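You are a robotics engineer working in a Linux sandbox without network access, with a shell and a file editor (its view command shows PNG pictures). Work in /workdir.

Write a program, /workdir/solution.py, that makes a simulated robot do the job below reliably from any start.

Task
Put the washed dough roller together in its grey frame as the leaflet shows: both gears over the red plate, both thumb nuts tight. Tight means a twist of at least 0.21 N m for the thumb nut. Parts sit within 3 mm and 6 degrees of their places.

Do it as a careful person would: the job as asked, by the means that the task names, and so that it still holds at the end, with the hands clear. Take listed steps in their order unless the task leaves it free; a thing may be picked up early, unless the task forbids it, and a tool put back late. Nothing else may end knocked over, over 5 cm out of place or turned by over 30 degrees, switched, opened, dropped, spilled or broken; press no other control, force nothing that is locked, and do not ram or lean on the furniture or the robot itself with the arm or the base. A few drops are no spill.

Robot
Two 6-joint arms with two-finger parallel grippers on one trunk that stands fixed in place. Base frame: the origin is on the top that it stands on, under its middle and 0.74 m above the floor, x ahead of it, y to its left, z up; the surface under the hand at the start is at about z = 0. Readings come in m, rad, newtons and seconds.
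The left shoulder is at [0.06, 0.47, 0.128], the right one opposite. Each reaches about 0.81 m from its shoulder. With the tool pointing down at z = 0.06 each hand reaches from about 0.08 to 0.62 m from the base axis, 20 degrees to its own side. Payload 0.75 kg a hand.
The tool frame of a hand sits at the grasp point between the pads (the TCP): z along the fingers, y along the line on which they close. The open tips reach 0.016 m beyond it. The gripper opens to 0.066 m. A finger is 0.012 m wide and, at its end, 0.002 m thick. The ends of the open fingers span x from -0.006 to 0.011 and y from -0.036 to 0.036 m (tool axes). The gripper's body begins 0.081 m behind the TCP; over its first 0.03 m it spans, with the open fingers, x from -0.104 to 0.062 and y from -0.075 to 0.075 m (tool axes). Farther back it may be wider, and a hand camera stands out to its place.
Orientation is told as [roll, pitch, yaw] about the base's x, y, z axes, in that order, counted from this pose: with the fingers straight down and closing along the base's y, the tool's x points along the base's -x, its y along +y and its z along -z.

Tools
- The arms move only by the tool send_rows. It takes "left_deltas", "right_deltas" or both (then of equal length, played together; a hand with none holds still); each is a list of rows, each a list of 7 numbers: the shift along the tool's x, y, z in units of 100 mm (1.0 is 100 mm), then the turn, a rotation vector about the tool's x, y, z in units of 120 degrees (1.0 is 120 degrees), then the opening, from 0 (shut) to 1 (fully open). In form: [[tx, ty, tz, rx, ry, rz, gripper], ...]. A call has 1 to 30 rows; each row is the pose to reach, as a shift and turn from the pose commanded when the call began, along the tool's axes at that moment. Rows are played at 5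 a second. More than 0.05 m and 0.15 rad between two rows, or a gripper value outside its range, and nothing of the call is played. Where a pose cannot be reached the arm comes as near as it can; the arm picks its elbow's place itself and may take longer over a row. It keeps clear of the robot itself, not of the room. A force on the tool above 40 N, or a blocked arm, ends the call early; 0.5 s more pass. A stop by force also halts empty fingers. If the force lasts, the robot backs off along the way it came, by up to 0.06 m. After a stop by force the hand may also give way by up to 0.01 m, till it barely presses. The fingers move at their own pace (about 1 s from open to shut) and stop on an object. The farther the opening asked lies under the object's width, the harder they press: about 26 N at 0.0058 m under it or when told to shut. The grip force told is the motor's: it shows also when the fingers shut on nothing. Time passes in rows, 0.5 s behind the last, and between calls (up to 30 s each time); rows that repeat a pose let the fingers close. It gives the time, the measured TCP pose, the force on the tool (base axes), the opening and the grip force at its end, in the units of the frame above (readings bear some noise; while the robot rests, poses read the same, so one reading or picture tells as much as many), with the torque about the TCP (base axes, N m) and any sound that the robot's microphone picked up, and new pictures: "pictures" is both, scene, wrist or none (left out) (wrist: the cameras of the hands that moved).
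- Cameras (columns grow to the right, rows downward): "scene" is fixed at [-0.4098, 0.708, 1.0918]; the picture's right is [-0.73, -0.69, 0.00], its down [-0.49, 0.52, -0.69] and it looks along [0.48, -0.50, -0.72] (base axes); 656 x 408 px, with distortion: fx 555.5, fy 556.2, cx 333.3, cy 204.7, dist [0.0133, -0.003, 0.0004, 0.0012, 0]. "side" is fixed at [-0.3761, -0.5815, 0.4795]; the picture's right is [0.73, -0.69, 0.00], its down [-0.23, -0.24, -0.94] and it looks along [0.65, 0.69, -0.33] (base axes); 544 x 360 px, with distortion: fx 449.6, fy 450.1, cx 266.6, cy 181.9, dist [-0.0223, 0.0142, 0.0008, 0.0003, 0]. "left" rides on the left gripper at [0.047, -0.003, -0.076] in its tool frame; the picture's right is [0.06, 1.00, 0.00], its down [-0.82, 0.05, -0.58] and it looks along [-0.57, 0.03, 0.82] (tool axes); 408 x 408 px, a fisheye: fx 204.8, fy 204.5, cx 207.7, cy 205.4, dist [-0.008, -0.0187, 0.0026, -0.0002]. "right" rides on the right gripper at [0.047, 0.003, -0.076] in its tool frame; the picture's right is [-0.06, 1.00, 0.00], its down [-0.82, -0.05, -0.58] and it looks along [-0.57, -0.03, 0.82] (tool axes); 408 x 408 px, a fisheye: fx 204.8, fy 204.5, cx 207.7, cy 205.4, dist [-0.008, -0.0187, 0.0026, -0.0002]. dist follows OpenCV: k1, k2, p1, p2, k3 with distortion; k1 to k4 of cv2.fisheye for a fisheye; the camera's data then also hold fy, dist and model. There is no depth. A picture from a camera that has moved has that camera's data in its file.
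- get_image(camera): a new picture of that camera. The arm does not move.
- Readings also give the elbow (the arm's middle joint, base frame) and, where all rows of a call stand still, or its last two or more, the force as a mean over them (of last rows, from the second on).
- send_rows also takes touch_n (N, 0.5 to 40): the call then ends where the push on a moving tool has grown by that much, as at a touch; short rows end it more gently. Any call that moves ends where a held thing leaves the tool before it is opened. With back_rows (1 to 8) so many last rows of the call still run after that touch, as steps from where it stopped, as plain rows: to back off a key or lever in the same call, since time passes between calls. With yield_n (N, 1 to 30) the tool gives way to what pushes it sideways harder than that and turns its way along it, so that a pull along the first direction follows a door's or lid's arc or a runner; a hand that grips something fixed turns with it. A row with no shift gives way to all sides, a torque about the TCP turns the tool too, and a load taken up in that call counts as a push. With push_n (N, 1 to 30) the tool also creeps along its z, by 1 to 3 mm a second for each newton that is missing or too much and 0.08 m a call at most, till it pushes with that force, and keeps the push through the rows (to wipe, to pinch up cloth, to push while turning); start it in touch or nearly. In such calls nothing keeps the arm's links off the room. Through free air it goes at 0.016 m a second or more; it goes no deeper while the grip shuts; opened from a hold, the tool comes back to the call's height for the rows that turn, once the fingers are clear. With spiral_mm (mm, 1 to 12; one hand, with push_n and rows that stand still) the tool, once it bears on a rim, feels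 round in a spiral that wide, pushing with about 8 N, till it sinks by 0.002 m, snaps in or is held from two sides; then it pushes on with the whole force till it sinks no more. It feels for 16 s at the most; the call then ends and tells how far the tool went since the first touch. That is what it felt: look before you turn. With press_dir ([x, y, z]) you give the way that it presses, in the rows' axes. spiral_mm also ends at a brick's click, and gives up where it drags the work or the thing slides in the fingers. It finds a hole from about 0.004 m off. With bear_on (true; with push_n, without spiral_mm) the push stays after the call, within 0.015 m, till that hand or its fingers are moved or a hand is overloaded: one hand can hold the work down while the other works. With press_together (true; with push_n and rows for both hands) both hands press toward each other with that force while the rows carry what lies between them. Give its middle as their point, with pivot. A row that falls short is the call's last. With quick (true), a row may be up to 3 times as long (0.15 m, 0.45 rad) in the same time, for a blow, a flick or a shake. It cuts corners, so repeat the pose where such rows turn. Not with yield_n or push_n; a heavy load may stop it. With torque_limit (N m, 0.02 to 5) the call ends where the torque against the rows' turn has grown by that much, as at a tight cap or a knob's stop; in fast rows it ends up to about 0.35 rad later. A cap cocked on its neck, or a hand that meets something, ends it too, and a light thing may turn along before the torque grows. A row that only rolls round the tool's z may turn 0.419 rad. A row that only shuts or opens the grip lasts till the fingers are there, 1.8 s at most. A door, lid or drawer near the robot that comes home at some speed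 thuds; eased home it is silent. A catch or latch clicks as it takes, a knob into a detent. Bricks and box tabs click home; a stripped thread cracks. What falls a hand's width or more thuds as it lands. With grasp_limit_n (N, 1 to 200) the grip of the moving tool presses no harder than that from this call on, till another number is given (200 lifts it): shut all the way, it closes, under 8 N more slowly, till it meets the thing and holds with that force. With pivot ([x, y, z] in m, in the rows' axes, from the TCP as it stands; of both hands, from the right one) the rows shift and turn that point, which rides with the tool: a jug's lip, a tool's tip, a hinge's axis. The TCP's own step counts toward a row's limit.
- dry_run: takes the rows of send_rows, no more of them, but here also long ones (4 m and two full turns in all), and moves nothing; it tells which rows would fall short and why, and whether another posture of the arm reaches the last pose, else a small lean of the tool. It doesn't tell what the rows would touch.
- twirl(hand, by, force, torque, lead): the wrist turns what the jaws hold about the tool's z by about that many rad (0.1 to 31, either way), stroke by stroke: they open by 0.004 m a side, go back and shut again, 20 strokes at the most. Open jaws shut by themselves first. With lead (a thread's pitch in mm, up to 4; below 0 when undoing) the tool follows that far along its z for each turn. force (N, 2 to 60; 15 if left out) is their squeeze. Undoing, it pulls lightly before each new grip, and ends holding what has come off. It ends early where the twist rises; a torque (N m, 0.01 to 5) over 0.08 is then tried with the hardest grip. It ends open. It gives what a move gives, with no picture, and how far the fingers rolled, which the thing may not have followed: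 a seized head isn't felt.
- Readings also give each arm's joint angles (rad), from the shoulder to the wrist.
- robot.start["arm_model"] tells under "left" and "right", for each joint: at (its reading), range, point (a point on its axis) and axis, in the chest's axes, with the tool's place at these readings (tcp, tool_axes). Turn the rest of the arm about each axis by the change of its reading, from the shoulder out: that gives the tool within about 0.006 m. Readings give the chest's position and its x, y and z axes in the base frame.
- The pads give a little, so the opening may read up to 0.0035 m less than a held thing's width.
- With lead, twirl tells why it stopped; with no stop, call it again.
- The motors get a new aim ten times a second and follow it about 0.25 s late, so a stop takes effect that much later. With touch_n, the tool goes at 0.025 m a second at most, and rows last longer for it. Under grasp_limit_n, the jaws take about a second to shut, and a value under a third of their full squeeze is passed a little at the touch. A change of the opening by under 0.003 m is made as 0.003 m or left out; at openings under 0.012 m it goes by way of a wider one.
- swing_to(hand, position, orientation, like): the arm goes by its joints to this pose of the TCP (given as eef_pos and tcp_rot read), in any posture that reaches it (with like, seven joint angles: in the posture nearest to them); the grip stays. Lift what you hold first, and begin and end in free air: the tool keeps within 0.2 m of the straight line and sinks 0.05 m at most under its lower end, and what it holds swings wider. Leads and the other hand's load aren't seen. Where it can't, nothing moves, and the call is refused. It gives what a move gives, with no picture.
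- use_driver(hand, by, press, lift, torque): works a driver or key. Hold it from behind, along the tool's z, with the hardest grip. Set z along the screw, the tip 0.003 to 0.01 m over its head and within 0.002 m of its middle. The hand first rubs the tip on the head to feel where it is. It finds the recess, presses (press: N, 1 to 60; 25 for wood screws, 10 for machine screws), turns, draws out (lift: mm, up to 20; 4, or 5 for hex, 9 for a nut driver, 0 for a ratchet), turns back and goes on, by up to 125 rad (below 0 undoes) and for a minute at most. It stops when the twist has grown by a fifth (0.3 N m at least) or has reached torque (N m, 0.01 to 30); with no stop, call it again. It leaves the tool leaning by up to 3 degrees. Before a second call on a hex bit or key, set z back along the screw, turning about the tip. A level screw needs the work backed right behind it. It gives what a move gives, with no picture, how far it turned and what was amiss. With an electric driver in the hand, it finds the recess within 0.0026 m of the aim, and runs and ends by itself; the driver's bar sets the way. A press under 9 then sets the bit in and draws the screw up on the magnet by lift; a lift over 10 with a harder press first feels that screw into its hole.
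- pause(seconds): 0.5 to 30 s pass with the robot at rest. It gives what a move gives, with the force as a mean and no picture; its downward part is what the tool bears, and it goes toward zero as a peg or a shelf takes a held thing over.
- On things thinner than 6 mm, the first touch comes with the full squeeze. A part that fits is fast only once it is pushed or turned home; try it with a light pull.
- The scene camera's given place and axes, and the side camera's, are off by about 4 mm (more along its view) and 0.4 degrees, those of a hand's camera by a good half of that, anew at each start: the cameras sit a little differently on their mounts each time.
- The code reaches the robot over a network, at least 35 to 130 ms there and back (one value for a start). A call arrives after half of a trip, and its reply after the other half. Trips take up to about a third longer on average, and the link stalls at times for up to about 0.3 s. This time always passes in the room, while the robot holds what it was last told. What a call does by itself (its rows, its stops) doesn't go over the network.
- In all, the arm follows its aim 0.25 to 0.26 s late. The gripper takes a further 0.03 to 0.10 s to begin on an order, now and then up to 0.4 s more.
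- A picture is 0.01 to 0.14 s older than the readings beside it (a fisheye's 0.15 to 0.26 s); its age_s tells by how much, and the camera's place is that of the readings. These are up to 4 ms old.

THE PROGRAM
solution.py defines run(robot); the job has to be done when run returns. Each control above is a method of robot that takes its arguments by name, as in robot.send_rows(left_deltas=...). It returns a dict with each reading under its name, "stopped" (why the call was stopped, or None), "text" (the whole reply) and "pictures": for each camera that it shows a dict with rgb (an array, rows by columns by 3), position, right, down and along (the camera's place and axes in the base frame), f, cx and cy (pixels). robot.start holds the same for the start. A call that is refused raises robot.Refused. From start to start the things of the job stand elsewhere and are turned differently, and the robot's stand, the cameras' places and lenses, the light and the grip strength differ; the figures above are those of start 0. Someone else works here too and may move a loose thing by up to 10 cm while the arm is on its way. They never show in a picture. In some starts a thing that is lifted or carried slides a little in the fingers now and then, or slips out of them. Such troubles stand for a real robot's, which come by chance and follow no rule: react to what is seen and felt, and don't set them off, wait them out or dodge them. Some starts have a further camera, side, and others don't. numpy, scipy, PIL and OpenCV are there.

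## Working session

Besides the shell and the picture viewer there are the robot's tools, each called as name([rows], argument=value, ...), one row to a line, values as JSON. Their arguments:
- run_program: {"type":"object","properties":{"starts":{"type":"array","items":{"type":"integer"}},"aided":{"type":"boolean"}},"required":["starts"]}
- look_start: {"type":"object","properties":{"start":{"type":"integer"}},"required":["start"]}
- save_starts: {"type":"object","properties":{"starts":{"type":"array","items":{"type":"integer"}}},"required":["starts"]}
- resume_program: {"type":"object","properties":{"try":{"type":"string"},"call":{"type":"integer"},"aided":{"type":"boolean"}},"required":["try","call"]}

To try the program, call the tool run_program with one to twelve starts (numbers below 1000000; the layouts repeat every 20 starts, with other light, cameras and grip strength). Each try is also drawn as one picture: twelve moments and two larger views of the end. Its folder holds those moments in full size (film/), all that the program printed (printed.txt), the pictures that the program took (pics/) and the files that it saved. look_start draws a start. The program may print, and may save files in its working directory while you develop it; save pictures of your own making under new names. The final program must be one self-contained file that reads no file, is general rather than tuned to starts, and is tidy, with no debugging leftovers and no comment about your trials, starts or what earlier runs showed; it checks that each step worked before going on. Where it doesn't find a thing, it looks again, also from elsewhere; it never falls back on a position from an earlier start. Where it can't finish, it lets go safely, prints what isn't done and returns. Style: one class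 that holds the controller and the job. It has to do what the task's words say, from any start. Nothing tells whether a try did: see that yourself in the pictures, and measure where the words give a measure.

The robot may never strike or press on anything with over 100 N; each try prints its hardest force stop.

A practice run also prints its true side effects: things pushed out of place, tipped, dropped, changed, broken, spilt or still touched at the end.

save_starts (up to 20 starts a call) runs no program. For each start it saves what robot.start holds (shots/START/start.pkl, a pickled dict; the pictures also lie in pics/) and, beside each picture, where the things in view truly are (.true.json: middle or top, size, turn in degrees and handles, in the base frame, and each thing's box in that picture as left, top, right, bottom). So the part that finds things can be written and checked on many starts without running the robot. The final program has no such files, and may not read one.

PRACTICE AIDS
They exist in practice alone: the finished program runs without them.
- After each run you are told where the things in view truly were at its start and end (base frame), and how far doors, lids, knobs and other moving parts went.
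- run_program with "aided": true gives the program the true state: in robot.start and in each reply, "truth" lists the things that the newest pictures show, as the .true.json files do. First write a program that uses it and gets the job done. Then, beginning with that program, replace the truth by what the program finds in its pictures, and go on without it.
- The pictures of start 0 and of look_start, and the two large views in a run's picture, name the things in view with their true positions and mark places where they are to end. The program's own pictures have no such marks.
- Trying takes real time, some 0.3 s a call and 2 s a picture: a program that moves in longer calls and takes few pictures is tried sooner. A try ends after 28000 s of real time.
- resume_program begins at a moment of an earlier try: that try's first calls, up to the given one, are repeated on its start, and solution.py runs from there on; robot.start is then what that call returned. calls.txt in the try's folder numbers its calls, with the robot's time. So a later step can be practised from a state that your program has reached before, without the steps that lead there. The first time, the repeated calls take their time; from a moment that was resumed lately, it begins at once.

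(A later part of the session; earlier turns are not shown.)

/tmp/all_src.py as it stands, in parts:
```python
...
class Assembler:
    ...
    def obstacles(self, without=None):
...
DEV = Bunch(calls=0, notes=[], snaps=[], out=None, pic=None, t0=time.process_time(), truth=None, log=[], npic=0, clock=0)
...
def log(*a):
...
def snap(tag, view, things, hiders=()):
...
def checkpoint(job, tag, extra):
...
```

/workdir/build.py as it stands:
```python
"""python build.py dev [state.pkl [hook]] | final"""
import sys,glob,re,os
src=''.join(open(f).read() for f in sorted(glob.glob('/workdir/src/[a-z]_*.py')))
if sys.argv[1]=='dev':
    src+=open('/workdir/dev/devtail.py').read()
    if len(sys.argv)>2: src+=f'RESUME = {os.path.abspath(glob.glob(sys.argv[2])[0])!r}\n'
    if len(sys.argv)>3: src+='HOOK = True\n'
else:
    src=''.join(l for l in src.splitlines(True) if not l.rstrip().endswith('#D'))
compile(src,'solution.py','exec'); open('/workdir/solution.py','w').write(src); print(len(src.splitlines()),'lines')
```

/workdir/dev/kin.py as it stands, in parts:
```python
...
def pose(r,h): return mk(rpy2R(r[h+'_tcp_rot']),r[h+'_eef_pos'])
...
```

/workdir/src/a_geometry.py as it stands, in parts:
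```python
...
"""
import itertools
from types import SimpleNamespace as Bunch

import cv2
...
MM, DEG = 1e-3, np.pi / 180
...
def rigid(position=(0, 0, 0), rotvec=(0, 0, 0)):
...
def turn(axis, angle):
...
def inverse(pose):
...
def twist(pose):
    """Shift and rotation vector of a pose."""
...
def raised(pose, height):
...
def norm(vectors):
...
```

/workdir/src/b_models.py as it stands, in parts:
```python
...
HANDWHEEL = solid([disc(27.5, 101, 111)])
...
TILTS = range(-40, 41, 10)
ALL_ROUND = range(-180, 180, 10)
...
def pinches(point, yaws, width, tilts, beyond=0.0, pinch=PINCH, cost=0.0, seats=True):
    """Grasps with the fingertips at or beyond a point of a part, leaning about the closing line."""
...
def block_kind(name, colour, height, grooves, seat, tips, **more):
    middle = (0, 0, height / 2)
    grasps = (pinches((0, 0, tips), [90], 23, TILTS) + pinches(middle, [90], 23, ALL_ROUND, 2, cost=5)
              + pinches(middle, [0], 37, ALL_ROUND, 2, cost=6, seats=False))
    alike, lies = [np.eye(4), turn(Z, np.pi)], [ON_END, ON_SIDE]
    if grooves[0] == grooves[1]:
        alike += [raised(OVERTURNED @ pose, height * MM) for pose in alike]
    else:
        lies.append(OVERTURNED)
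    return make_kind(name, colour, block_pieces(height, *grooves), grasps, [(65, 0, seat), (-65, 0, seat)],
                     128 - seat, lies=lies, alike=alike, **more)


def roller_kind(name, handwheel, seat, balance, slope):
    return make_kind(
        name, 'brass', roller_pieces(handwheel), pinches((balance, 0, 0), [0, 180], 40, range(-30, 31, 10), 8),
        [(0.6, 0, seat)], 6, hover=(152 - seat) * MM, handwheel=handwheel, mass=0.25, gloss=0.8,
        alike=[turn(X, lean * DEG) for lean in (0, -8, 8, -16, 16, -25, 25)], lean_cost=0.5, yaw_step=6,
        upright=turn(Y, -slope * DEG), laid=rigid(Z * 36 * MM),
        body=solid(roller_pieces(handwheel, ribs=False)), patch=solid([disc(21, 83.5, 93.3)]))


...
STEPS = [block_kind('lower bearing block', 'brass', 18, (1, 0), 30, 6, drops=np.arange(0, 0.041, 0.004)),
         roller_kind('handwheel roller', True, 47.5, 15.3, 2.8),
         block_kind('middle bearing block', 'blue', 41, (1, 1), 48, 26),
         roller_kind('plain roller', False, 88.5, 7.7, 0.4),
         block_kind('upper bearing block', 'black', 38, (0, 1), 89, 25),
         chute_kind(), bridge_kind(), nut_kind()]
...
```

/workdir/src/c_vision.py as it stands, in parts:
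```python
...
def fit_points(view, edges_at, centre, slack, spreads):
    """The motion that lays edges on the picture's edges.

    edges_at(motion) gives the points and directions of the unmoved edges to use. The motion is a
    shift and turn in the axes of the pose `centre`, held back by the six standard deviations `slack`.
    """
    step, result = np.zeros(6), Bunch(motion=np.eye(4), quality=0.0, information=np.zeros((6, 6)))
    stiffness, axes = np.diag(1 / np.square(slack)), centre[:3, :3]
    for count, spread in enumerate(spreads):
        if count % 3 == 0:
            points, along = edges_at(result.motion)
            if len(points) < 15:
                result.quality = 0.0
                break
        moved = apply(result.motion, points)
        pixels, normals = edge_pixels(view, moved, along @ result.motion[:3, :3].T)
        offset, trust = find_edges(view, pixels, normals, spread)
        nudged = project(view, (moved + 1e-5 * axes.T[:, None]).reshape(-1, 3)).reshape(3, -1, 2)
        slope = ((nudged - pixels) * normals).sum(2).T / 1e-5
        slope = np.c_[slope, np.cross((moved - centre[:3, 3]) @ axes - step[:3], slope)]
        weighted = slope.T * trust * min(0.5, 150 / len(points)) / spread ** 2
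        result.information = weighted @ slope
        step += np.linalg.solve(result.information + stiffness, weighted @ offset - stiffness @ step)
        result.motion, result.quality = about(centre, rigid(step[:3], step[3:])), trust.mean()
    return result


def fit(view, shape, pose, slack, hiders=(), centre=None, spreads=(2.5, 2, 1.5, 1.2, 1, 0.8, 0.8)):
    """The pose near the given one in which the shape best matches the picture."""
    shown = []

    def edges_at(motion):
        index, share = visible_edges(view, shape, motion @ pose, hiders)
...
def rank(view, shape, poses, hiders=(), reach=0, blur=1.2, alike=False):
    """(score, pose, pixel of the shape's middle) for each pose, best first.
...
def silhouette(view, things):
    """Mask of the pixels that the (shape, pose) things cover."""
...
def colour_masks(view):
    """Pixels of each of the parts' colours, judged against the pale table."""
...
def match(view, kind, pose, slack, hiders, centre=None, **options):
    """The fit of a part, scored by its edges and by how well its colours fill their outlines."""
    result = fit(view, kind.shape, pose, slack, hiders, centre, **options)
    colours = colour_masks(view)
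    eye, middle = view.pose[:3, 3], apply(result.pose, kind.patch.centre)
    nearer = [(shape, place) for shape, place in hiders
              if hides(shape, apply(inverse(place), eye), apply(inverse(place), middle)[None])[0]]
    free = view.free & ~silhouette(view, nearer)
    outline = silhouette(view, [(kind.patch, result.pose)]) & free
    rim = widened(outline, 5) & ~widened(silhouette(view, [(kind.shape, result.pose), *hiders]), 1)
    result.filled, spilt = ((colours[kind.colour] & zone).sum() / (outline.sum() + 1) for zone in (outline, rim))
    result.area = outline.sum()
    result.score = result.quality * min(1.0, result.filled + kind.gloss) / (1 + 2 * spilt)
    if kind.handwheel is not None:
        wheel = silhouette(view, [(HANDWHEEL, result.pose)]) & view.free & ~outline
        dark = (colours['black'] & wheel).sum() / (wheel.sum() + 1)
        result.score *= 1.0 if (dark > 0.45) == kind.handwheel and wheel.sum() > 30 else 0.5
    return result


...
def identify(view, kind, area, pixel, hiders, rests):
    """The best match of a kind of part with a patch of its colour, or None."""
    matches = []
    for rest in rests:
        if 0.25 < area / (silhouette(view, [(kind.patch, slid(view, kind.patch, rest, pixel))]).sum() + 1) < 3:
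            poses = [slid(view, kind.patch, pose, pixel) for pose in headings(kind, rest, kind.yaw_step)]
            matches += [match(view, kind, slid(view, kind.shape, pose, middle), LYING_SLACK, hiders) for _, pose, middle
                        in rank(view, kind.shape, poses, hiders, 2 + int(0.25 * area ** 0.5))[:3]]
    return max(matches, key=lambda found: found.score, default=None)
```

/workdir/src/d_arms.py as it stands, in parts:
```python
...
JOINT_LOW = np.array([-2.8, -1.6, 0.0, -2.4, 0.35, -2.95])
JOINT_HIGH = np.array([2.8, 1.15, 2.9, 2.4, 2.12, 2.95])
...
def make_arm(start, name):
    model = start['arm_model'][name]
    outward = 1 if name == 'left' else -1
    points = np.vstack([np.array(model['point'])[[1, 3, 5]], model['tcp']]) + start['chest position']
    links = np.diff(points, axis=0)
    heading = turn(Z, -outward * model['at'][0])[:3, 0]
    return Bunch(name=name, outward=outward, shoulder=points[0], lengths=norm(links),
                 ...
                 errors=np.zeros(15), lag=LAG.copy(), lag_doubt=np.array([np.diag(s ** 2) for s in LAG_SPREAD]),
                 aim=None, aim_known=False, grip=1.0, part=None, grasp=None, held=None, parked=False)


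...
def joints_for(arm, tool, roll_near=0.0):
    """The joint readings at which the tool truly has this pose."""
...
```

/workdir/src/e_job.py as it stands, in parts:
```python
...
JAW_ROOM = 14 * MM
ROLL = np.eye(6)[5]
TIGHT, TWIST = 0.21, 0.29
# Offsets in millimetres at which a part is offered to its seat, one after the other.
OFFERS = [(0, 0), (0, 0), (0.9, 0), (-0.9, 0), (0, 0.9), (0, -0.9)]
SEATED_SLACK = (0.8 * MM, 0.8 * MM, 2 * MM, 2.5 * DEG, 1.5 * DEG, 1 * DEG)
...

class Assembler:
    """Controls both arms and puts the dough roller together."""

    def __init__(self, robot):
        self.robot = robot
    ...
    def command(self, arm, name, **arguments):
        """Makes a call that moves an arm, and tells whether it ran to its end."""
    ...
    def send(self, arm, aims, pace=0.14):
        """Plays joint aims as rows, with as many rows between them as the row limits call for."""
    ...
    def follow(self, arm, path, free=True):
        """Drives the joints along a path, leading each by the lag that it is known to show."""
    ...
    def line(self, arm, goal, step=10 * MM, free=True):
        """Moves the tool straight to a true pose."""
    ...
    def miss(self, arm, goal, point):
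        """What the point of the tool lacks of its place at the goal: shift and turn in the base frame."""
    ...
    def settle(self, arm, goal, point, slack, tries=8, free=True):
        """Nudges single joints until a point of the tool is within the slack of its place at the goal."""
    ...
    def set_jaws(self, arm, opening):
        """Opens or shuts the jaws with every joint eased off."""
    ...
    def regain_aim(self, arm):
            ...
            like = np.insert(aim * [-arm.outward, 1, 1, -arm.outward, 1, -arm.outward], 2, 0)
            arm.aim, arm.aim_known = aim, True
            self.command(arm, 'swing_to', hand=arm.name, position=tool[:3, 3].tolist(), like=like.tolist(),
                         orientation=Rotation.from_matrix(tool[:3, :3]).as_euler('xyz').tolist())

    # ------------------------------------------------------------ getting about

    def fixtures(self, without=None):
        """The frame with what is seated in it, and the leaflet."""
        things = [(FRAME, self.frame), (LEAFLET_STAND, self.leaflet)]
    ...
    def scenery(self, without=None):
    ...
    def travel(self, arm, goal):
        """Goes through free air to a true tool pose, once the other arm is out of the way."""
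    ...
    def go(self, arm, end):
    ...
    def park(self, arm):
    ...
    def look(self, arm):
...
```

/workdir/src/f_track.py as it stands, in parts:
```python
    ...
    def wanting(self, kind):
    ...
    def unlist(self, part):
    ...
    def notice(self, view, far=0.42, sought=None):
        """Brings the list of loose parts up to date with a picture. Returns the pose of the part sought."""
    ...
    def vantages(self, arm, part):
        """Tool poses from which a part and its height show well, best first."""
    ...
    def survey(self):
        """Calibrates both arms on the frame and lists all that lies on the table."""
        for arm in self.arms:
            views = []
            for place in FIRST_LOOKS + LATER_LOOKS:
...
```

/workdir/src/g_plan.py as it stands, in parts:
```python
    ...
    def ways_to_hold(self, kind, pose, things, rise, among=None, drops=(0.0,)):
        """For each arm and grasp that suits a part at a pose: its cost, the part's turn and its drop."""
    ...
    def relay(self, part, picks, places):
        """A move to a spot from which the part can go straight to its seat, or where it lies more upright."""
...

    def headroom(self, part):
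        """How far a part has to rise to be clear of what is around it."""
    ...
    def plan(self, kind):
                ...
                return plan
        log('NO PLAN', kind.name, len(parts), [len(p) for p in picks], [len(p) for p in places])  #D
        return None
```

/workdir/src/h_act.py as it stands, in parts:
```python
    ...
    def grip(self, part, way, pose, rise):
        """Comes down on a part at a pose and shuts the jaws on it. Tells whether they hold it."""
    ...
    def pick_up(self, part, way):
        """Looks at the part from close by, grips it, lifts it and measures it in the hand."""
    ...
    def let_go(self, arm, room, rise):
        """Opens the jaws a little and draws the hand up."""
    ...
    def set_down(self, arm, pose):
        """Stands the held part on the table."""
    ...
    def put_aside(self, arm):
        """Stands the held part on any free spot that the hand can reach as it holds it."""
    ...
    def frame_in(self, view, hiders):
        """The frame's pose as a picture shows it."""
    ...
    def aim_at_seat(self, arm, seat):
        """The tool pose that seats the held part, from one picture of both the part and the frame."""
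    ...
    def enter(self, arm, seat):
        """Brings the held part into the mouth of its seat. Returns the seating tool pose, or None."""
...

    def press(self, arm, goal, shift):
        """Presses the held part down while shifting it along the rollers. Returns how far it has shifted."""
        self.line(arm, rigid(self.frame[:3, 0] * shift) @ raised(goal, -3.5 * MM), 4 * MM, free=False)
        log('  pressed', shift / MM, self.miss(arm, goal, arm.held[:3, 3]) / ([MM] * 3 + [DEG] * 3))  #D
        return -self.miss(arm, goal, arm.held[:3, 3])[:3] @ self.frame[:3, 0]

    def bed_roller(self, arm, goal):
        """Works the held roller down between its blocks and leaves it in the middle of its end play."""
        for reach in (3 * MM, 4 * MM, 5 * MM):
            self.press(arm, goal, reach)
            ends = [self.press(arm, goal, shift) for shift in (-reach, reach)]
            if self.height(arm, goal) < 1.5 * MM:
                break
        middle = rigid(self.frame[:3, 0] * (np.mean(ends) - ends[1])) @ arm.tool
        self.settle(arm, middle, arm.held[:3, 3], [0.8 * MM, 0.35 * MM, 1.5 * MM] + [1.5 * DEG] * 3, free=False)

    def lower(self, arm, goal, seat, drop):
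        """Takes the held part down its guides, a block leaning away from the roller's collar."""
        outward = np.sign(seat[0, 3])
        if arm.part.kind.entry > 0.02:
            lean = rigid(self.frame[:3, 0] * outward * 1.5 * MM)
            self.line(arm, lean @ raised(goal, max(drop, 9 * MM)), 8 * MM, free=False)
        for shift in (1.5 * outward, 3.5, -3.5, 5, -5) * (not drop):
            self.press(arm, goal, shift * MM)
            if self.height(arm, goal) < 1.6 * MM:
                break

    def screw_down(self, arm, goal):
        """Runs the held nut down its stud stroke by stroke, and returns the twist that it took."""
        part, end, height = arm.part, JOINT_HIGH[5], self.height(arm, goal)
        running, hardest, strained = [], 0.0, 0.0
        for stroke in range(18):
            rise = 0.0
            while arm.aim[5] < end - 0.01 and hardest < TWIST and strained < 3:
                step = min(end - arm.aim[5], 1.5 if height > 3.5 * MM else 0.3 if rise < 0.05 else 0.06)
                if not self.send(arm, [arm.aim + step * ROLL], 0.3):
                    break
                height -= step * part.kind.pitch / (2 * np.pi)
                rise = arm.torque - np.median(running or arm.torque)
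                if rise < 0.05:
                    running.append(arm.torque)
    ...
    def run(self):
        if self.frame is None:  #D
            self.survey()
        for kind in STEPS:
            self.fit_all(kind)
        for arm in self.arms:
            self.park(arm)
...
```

View /workdir/v/a.png

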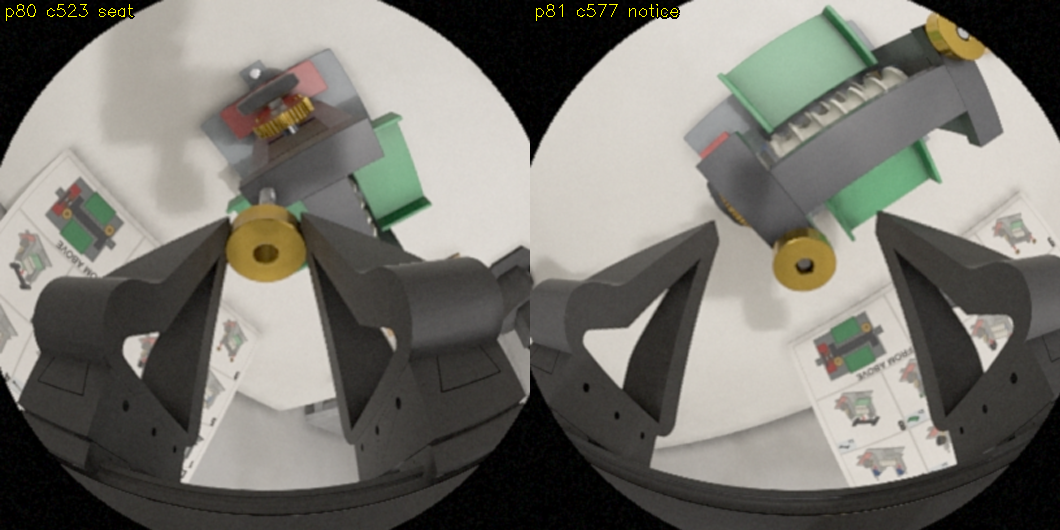

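```bash
cd /workdir && python - <<'E'
import re
def sub(fn,a,b,n=1):
    s=open(fn).read(); assert s.count(a)>=1,(fn,a); open(fn,'w').write(s.replace(a,b,n))
# blocks: no finger in the channel
sub('src/b_models.py',"""    grasps = (pinches((0, 0, tips), [90], 23, TILTS) + pinches(middle, [90], 23, ALL_ROUND, 2, cost=5)
              + pinches(middle, [0], 37, ALL_ROUND, 2, cost=6, seats=False))
""","""    across = [tilt for tilt in ALL_ROUND if 40 <= abs(tilt) <= 140]  # a finger along a channel wedges in it
    grasps = (pinches((0, 0, tips), [90], 23, TILTS) + pinches(middle, [90], 23, ALL_ROUND, 2, cost=5)
              + pinches(middle, [0], 37, across, 2, cost=12, seats=False))
""")
sub('src/b_models.py',"[(0.6, 0, seat)]","[(0.3, 0, seat)]")
# handwheel test only in identify
sub('src/c_vision.py',"""    if kind.handwheel is not None:
        wheel = silhouette(view, [(HANDWHEEL, result.pose)]) & view.free & ~outline
        dark = (colours['black'] & wheel).sum() / (wheel.sum() + 1)
        result.score *= 1.0 if (dark > 0.45) == kind.handwheel and wheel.sum() > 30 else 0.5
    return result
""","""    return result


def wheel_agrees(view, kind, pose):
    \"\"\"Whether a roller at this pose shows a handwheel exactly if its kind has one.\"\"\"
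    wheel = silhouette(view, [(HANDWHEEL, pose)]) & view.free & ~silhouette(view, [(kind.patch, pose)])
    return wheel.sum() > 30 and (colour_masks(view)['black'][wheel].mean() > 0.45) == kind.handwheel
""")
sub('src/c_vision.py',"""    return max(matches, key=lambda found: found.score, default=None)
""","""    matches = [found for found in matches if kind.handwheel is None or wheel_agrees(view, kind, found.pose)]
    return max(matches, key=lambda found: found.score, default=None)
""")
sub('src/d_arms.py',"held=None, parked=False)","held=None, parked=False,\n                 idle_torques=[])")
sub('src/e_job.py',"""            arm.aim, arm.aim_known = aim, True
            self.command(arm, 'swing_to', hand=arm.name, position=tool[:3, 3].tolist(), like=like.tolist(),
                         orientation=Rotation.from_matrix(tool[:3, :3]).as_euler('xyz').tolist())
""","""            arm.aim, arm.aim_known = aim, True
            try:
                self.command(arm, 'swing_to', hand=arm.name, position=tool[:3, 3].tolist(), like=like.tolist(),
                             orientation=Rotation.from_matrix(tool[:3, :3]).as_euler('xyz').tolist())
            except self.robot.Refused:
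                log('! swing refused', traceback.format_exc()[-200:])  #D
                arm.aim, arm.aim_known = arm.q, False
""")
s=open('src/h_act.py').read()
i=s.index('    def press(self'); 
new='''    def press(self, arm, goal, shift):
        """Presses the held part down and sweeps it along the rollers. Returns how far along it has got."""
        def along():
            return -self.miss(arm, goal, arm.held[:3, 3])[:3] @ self.frame[:3, 0]

        sweep = np.linspace(along(), shift, int(abs(shift - along()) / MM) + 2)
        self.follow(arm, [joints_for(arm, rigid(self.frame[:3, 0] * way) @ raised(goal, -3 * MM), arm.q[5])
                          for way in sweep], free=False)
        log('  pressed', shift / MM, self.miss(arm, goal, arm.held[:3, 3]) / ([MM] * 3 + [DEG] * 3))  #D
        return along()

    def bed_roller(self, arm, goal):
        """Works the held roller down between its blocks and takes it to the middle of its end play."""
        for shift in (-3, 3, -4.5, 4.5):
            if self.height(arm, goal) > 1.5 * MM:
                self.press(arm, goal, shift * MM)
        ends = [self.press(arm, goal, shift * MM) for shift in (-2.5, 2.5)]
        middle = rigid(self.frame[:3, 0] * (np.mean(ends) - ends[1])) @ raised(arm.tool, 1.8 * MM)
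        self.line(arm, middle, free=False)
        self.settle(arm, middle, arm.held[:3, 3], [0.7 * MM, 0.35 * MM, 0.8 * MM] + [DEG] * 3, 12, free=False)

    def lower(self, arm, goal, seat, drop):
        """Takes the held part down its guides, a block leaning away from the roller's collar."""
        outward = np.sign(seat[0, 3])
        if arm.part.kind.entry > 0.02:
            lean = rigid(self.frame[:3, 0] * outward * 1.5 * MM)
            self.line(arm, lean @ raised(goal, max(drop, 9 * MM)), 8 * MM, free=False)
        for shift in (1.5 * outward, 3, -3) * (not drop):
            self.press(arm, goal, shift * MM)
            if self.height(arm, goal) < 1.6 * MM:
                break

    def wind_back(self, arm, goal):
        """Lets go of the nut, rolls the wrist back to its limit and grips the nut again."""
        goal = goal @ turn(Z, JOINT_LOW[5] - joints_for(arm, goal)[5])
        self.set_jaws(arm, arm.grasp.width + JAW_ROOM)
        astray = norm(self.miss(arm, goal, np.zeros(3))[:2]) > 4 * MM
        if astray:
            self.line(arm, raised(arm.tool, 20 * MM), free=False)
        self.send(arm, [arm.aim + (JOINT_LOW[5] - arm.aim[5]) * ROLL], 0.4)
        if astray:
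            self.line(arm, raised(goal, 20 * MM))
            self.line(arm, goal)
        self.settle(arm, goal, np.zeros(3), [0.8 * MM] * 2 + [1.3 * MM] + [DEG] * 2 + [5 * DEG], 4)
        self.set_jaws(arm, 0)

    def screw_down(self, arm, goal):
        """Runs the held nut down its stud stroke by stroke, and notes the twist that it took."""
        nut, height = arm.part, self.height(arm, goal)
        arm.part, nut.twist, rise, strained = None, 0.0, 0.0, 0.0
        while nut.twist < TWIST and strained < 3 and height > -5 * MM:
            if arm.aim[5] > JOINT_HIGH[5] - 0.01 or arm.width < 0.7 * arm.grasp.width or not arm.aim_known:
                self.wind_back(arm, raised(goal, max(height, 0)))
            step = min(JOINT_HIGH[5] - arm.aim[5], 0.06 if rise > 0.05 else 0.3 if height < 3.5 * MM else 1.5)
            if not self.send(arm, [arm.aim + step * ROLL], 0.3) or arm.width < 0.7 * arm.grasp.width:
                strained += 1
                continue
            height -= step * nut.kind.pitch / (2 * np.pi)
            rise = arm.torque - np.median(arm.idle_torques or arm.torque)
            if rise < 0.05:
                arm.idle_torques.append(arm.torque)
            else: log('  rise', round(rise, 3), 'h', round(height / MM, 2), 'w', arm.width / MM, 'q', round(arm.q[5], 2))  #D
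            nut.twist, strained = max(nut.twist, rise), strained + step * (rise > 0.12)
        log('  screwed', round(nut.twist, 3), 'base', round(np.median(arm.idle_torques), 3), 'h', round(height / MM, 2), 'strained', round(strained, 2))  #D
        arm.part = nut

    def work_home(self, arm, goal):
        """Takes the part that has entered its seat all the way in, and lets go."""
        part = arm.part
        if part.kind.pitch:
            self.screw_down(arm, goal)
        elif part.kind.handwheel is not None:
            self.bed_roller(arm, goal)
        else:
            self.lower(arm, goal, part.seat, part.way.drop)
        log('  seated', self.miss(arm, goal, arm.held[:3, 3]) / ([MM] * 3 + [DEG] * 3))  #D
        self.let_go(arm, part.way.room, part.kind.hover - part.way.drop)
        part.pose = self.frame @ part.seat
        self.seated.append(part)

    def rework(self, part, offset):
        """Grips a part again where it sits in the frame, and works it home once more."""
        way, arm = part.way, part.way.arm
        log('! rework', part.kind.name)  #D
        if offset[2, 3] >= way.drop - 3 * MM:
            self.travel(arm, raised(part.pose @ way.alike @ way.grasp.tool, part.kind.hover))
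            seat = self.frame_in(self.look(arm), self.scenery()) @ part.seat
            if self.grip(part, way, seat @ offset, part.kind.hover - offset[2, 3]):
                self.work_home(arm, seat @ way.alike @ inverse(arm.held))

    def measure_seated(self, arm, part):
        """The offset of a part from its seat, as up to three views show it; None if it isn't near there."""
        kind, offsets = part.kind, []
        arm.grip = 1.0
        for tool in self.vantages(arm, part)[:6:2]:
            self.travel(arm, tool)
            view = self.look(arm)
            frame = self.frame_in(view, self.scenery())
            seat = frame @ part.seat
            hiders = [(shape, frame @ inverse(self.frame) @ pose) for shape, pose in self.scenery(part)]
            ranking = rank(view, kind.shape, [raised(seat, z * MM) for z in range(2, 40, 2)], hiders, alike=True)
            found = max((match(view, kind, pose, SEATED_SLACK, hiders) for _, pose, _ in [(0, seat, 0)] + ranking[:2]),
                        key=lambda found: found.score)
            log('  check', kind.name, round(found.quality, 2), round(found.filled, 2), round(found.score, 2), round(found.shown, 2), twist(inverse(seat) @ found.pose) / ([MM] * 3 + [DEG] * 3))  #D
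            snap('check', view, [(kind.shape, found.pose)], hiders)  #D
            if found.score > 0.4 and found.quality > 0.55:
                offsets.append(twist(inverse(seat) @ found.pose))
                if is_home(offsets[-1], 0.75):
                    return offsets[-1]
        return np.median(offsets, 0) if offsets else None

    def confirm(self, part):
        """Sees that a part is home. If reworking doesn't get it there, it counts as loose again."""
        for attempt in range(3):
            offset = self.measure_seated(part.way.arm, part)
            if offset is None:
                self.tumbled.add(part.kind.name)
                log('! absent', part.kind.name)  #D
                return self.unlist(part)
            if is_home(offset) and (not part.kind.pitch or part.twist > TIGHT + TWIST_DOUBT):
                return None
            rollers = [other for other in self.seated if other.kind.handwheel is not None]
            if attempt == 0 and rollers and part.kind is STEPS[2 * len(rollers)] and 3 * MM < offset[2] < 8 * MM:
                self.rework(rollers[-1], np.eye(4))
            elif attempt < 2:
                self.rework(part, rigid(offset[:3], offset[3:]))
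        log('! not home', part.kind.name)  #D
        if part.kind.pitch:
            raise RuntimeError('a thumb nut would not tighten in its place')
        self.unlist(part)
        part.pose, part.span = part.pose @ rigid(offset[:3], offset[3:]), 0.3
        return self.loose.append(part)

    def set_in(self, arm, plan):
        """Brings the held part into its seat, lets go and checks it."""
        part, seat = arm.part, plan.seat @ plan.place.alike
        self.travel(arm, raised(self.frame @ seat @ inverse(arm.held), part.kind.hover))
        checkpoint(self, 'set_in', plan)  #D
        if part.kind.handwheel is not None:
            self.line(arm, raised(self.aim_at_seat(arm, seat), part.kind.entry + 12 * MM))
        goal = self.enter(arm, seat)
        if goal is None:
            self.line(arm, raised(arm.tool, part.kind.hover - part.kind.entry))
            self.put_aside(arm)
        else:
            part.seat, part.way = plan.seat, plan.place
            self.work_home(arm, goal)
            self.confirm(part)

    # ------------------------------------------------------------ the job

    def move(self, plan):
        """Carries out one planned move, and looks where the part went if it slips on the way."""
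        try:
            if self.pick_up(plan.part, plan.pick):
                if plan.spot is None:
                    self.set_in(plan.pick.arm, plan)
                else:
                    self.set_down(plan.pick.arm, plan.spot @ plan.place.alike)
        except InterruptedError:
            arm = next(arm for arm in self.arms if arm.part)
            log('SLIP', arm.part.kind.name, (arm.tool @ arm.held)[:3, 3] / MM)  #D
            checkpoint(self, 'slip', plan)  #D
            self.tumbled.add(arm.part.kind.name)
            arm.part, arm.grip = None, 1.0
            self.line(arm, raised(arm.tool, 0.02))
            self.notice(self.look(arm))

    def fit_all(self, kind):
        """Sets in all parts of a kind."""
        for attempt in range(16):
            checkpoint(self, 'plan', None)  #D
            plan = self.plan(kind)
            for search in range(2):
                if plan is None:
                    self.search(kind)
                    self.tumbled.add(kind.name)
                    plan = self.plan(kind)
            if plan is None:
                raise RuntimeError('no %s was found that a hand can take' % kind.name)
            self.move(plan)
            if not self.wanting(kind):
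                return
        raise RuntimeError('a %s would not go in' % kind.name)

    def withdraw(self):
        """Puts down whatever is still held and takes both hands away."""
        for arm in self.arms:
            if arm.part:
                with suppress(RuntimeError, InterruptedError, self.robot.Refused):
                    self.put_aside(arm)
            with suppress(InterruptedError, self.robot.Refused):
                arm.part, arm.grip = None, 1.0
                self.park(arm)

    def run(self):
        try:
            if self.frame is None: self.survey()  #D
            else: pass  #D
            if DEV is None:  #D
             pass  #D
            for kind in STEPS:
                if self.wanting(kind):  #D
                    self.fit_all(kind)
        except (RuntimeError, self.robot.Refused) as error:
            print('Not done: %s. Still to set in: %s.' % (
                error, ', '.join(kind.name for kind in STEPS if self.wanting(kind)) or 'nothing'))
            log('GIVE UP', error)  #D
        self.withdraw()


def run(robot):
    Assembler(robot).run()
'''
new=new.replace('''            if self.frame is None: self.survey()  #D
            else: pass  #D
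            if DEV is None:  #D
             pass  #D
            for kind in STEPS:
                if self.wanting(kind):  #D
                    self.fit_all(kind)
''','''            self.survey()
            for kind in STEPS:
                self.fit_all(kind)
''').replace('''        """Sets in all parts of a kind."""
''','''        """Sets in all parts of a kind."""
        if not self.wanting(kind): return  #D
''')
open('src/h_act.py','w').write(s[:i]+new)
sub('src/f_track.py','''lists all that lies on the table."""
''','''lists all that lies on the table."""
        if self.frame is not None: return  #D
''')
sub('src/a_geometry.py',"import itertools\n","import itertools\nfrom contextlib import suppress\n")
sub('src/e_job.py',"TIGHT, TWIST = 0.21, 0.29\n","TIGHT, TWIST, TWIST_DOUBT = 0.21, 0.29, 0.03\n")
sub('src/e_job.py',"\n\nclass Assembler:",'''

def is_home(offset, share=1.0):
    """Whether a measured shift and turn from a seat lie safely within a share of what is allowed."""
    return norm(offset[:3]) < share * 2.7 * MM and norm(offset[3:]) < share * 5 * DEG


class Assembler:''')
E
python build.py dev && cd dev && (python t18.py 0 1 2 3 4 5 6 7 8 9 > /tmp/a.txt & python t18.py 10 11 12 13 14 15 16 17 18 19 > /tmp/b.txt; wait; cat /tmp/a.txt /tmp/b.txt)
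```

```text
1781 lines
0 [ 270.   20.] R0/6 NONE | L0/9 | R0/4 L0/3 | L0/0 | L0/4 R0/5 | L0/0 R0/1 | R0/0 | R0/0 L2/1 11s
1 [320. -80.] R1/4 R1/8 | rL0/0 R0/9 | R0/4 L1/4 | L0/8 | R0/4 R0/5 | L0/0 R0/0 | L1/3 | R0/1 rL0/0 R0/2 13s
2 [ 320.   70.] L0/6 R6/6 | L0/9 | L0/3 R0/4 | L0/0 | R0/5 rR0/0 L0/4 | R0/0 L0/1 | L0/0 | L0/1 rR0/0 L0/10 12s
3 [ 220.   70.] L0/6 R0/7 | L0/9 | R0/4 rR0/0 L0/2 | L0/0 | R0/5 rR0/0 L0/4 | L0/0 R0/1 | L4/0 | R0/2 L4/1 21s
4 [ 320.   70.] R0/6 rR1/0 L0/6 | L0/9 | L0/2 R0/4 | L0/0 | R0/5 L1/5 | R0/0 L0/0 | L9/0 | L0/1 rR0/0 L0/10 13s
5 [320. -80.] R1/4 R0/12 | rL0/0 R0/9 | R0/4 R1/3 | L0/8 | R0/4 R0/5 | L0/0 R0/0 | R0/0 | R0/1 L0/9 12s
6 [ 320.   70.] R0/6 L11/5 | L0/9 | L0/2 R0/4 | L0/0 | L0/4 R0/5 | L0/0 R0/0 | L0/0 | L0/1 rR0/0 L0/10 9s
7 [ 320.   20.] R1/4 L0/6 | L0/9 | R0/4 rR0/0 L0/2 | L0/0 | L0/4 rR4/1 R0/5 | R0/0 L0/1 | R6/0 | L0/0 R0/2 15s
8 [ 320.   70.] R0/6 L0/6 | L0/9 | R0/4 rR0/0 L0/2 | L0/0 | L0/4 R2/5 | L0/0 R0/0 | L0/0 | L0/1 rR0/0 L0/10 13s
9 [ 270.   20.] R1/6 R1/8 | L0/9 | R0/4 L0/3 | L0/0 | R0/5 rR0/0 L0/4 | R0/0 L1/1 | R1/0 | R0/0 L2/1 15s
10 [270. -80.] R1/4 R0/7 | L0/11 | R0/3 R0/4 | L0/1 | R0/4 R0/5 | L0/0 R0/0 | R0/0 | R0/1 L0/3 11s
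11 [ 320.   70.] L0/6 R0/6 | L0/9 | L0/2 R0/4 | L0/0 | R0/5 rR0/0 L0/4 | R0/0 L0/0 | L12/0 | L0/1 rR0/0 L0/10 12s
12 [ 320.   70.] R1/4 rR0/0 L0/6 | L0/9 | R0/4 L5/3 | L0/0 | L0/4 R0/5 | L0/0 R0/0 | L0/0 | L0/1 rR0/0 L0/10 12s
13 [ 320.   20.] R0/6 rR4/0 L0/6 | L0/9 | L0/2 R0/4 | L0/0 | R0/5 rR0/0 L0/4 | R0/0 L0/1 | L11/0 | L0/0 R0/2 14s
14 [ 320.   70.] L0/6 R0/6 | L0/9 | R0/4 rR0/0 L0/2 | L0/0 | R0/5 L12/4 | L0/0 R0/0 | R1/0 | L0/1 rR0/0 L0/10 13s
15 [320. -30.] R1/4 L0/8 | L0/9 | L0/3 R0/4 | L0/0 | R0/5 R1/5 | L0/0 R0/0 | R2/0 | R0/0 L1/1 9s
16 [ 220.   20.] R0/7 R5/13 | L0/9 | R0/4 L1/3 | L0/0 | L0/4 R0/5 | L0/0 R0/2 | L0/0 | L0/0 R0/0 14s
17 [270. -30.] R0/6 R4/5 | L0/9 | R0/4 R1/3 | L0/0 | R0/5 R0/4 | L0/0 R1/0 | L0/0 | L0/0 R0/0 11s
18 [320. -30.] R0/7 R1/8 | L0/9 | L0/3 R0/4 | L0/0 | L0/4 R0/5 | R0/0 R0/0 | R4/0 | R0/0 L0/1 9s
19 [ 320.   20.] R0/6 L0/6 | L0/9 | R0/4 rR0/0 L0/2 | L0/0 | R0/5 rR0/0 L0/4 | R0/0 L0/1 | L5/0 | L0/0 R0/2 15s
```

```bash
cd /workdir && cat > dev/ed.py <<'E'
def sub(fn,a,b,n=1):
    fn='/workdir/src/'+fn
    s=open(fn).read(); assert s.count(a)>=1,(fn,a); open(fn,'w').write(s.replace(a,b,n))
E
cd dev && python - <<'E'
from ed import sub
sub('b_models.py',"""    across = [tilt for tilt in ALL_ROUND if 40 <= abs(tilt) <= 140]  # a finger along a channel wedges in it
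    grasps = (pinches((0, 0, tips), [90], 23, TILTS) + pinches(middle, [90], 23, ALL_ROUND, 2, cost=5)
              + pinches(middle, [0], 37, across, 2, cost=12, seats=False))
""","""    grasps = pinches((0, 0, tips), [90], 23, TILTS) + pinches(middle, [90], 23, ALL_ROUND, 2, cost=5)
    for tilt in ALL_ROUND:
        # A finger has to lie across a flange: along the channel between the flanges it would wedge.
        for x in [0] if 40 <= abs(tilt) <= 140 else [10, -10]:
            grasps += pinches((x, 0, height / 2), [0], 38, [tilt], 2, cost=12, seats=False)
""")
sub('g_plan.py',"""    def headroom(self, part):""","""    def make_room(self, part):
        \"\"\"A move that takes away a neighbour which keeps the hands from a part.\"\"\"
        for other in sorted(self.loose, key=lambda other: norm(other.pose[:3, 3] - part.pose[:3, 3]))[1:5]:
            things = [thing for thing in self.obstacles(part) if thing[1] is not other.pose]
            if self.ways_to_hold(part.kind, part.pose, things, self.headroom(part)):
                picks = self.ways_to_hold(other.kind, other.pose, self.obstacles(other), self.headroom(other))
                plan = self.relay(other, picks, picks)
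                if plan:
                    plan.part = other
                    log('PLAN room', other.kind.name, other.pose[:3, 3] / MM, 'via', plan.spot[:2, 3] / MM)  #D
                    return plan
        return None

    def headroom(self, part):""")
sub('g_plan.py',"""[len(p) for p in places])  #D
        return None
""","""[len(p) for p in places])  #D
        return next(filter(None, (self.make_room(part) for part, ways in zip(parts, picks) if not ways)), None)
""")
E
cd .. && python build.py dev && cd dev && python t18.py 0 16
```

```text
1796 lines
0 [ 270.   20.] R0/6 rL0/0 L0/6 | L0/9 | R0/4 L0/3 | L0/0 | L0/4 R0/5 | L0/0 R0/1 | R0/0 | R0/0 L2/1 19s
16 [ 220.   20.] R0/7 R5/13 | L0/9 | R0/4 L1/3 | L0/0 | L0/4 R0/5 | L0/0 R0/2 | L0/0 | L0/0 R0/0 14s
```

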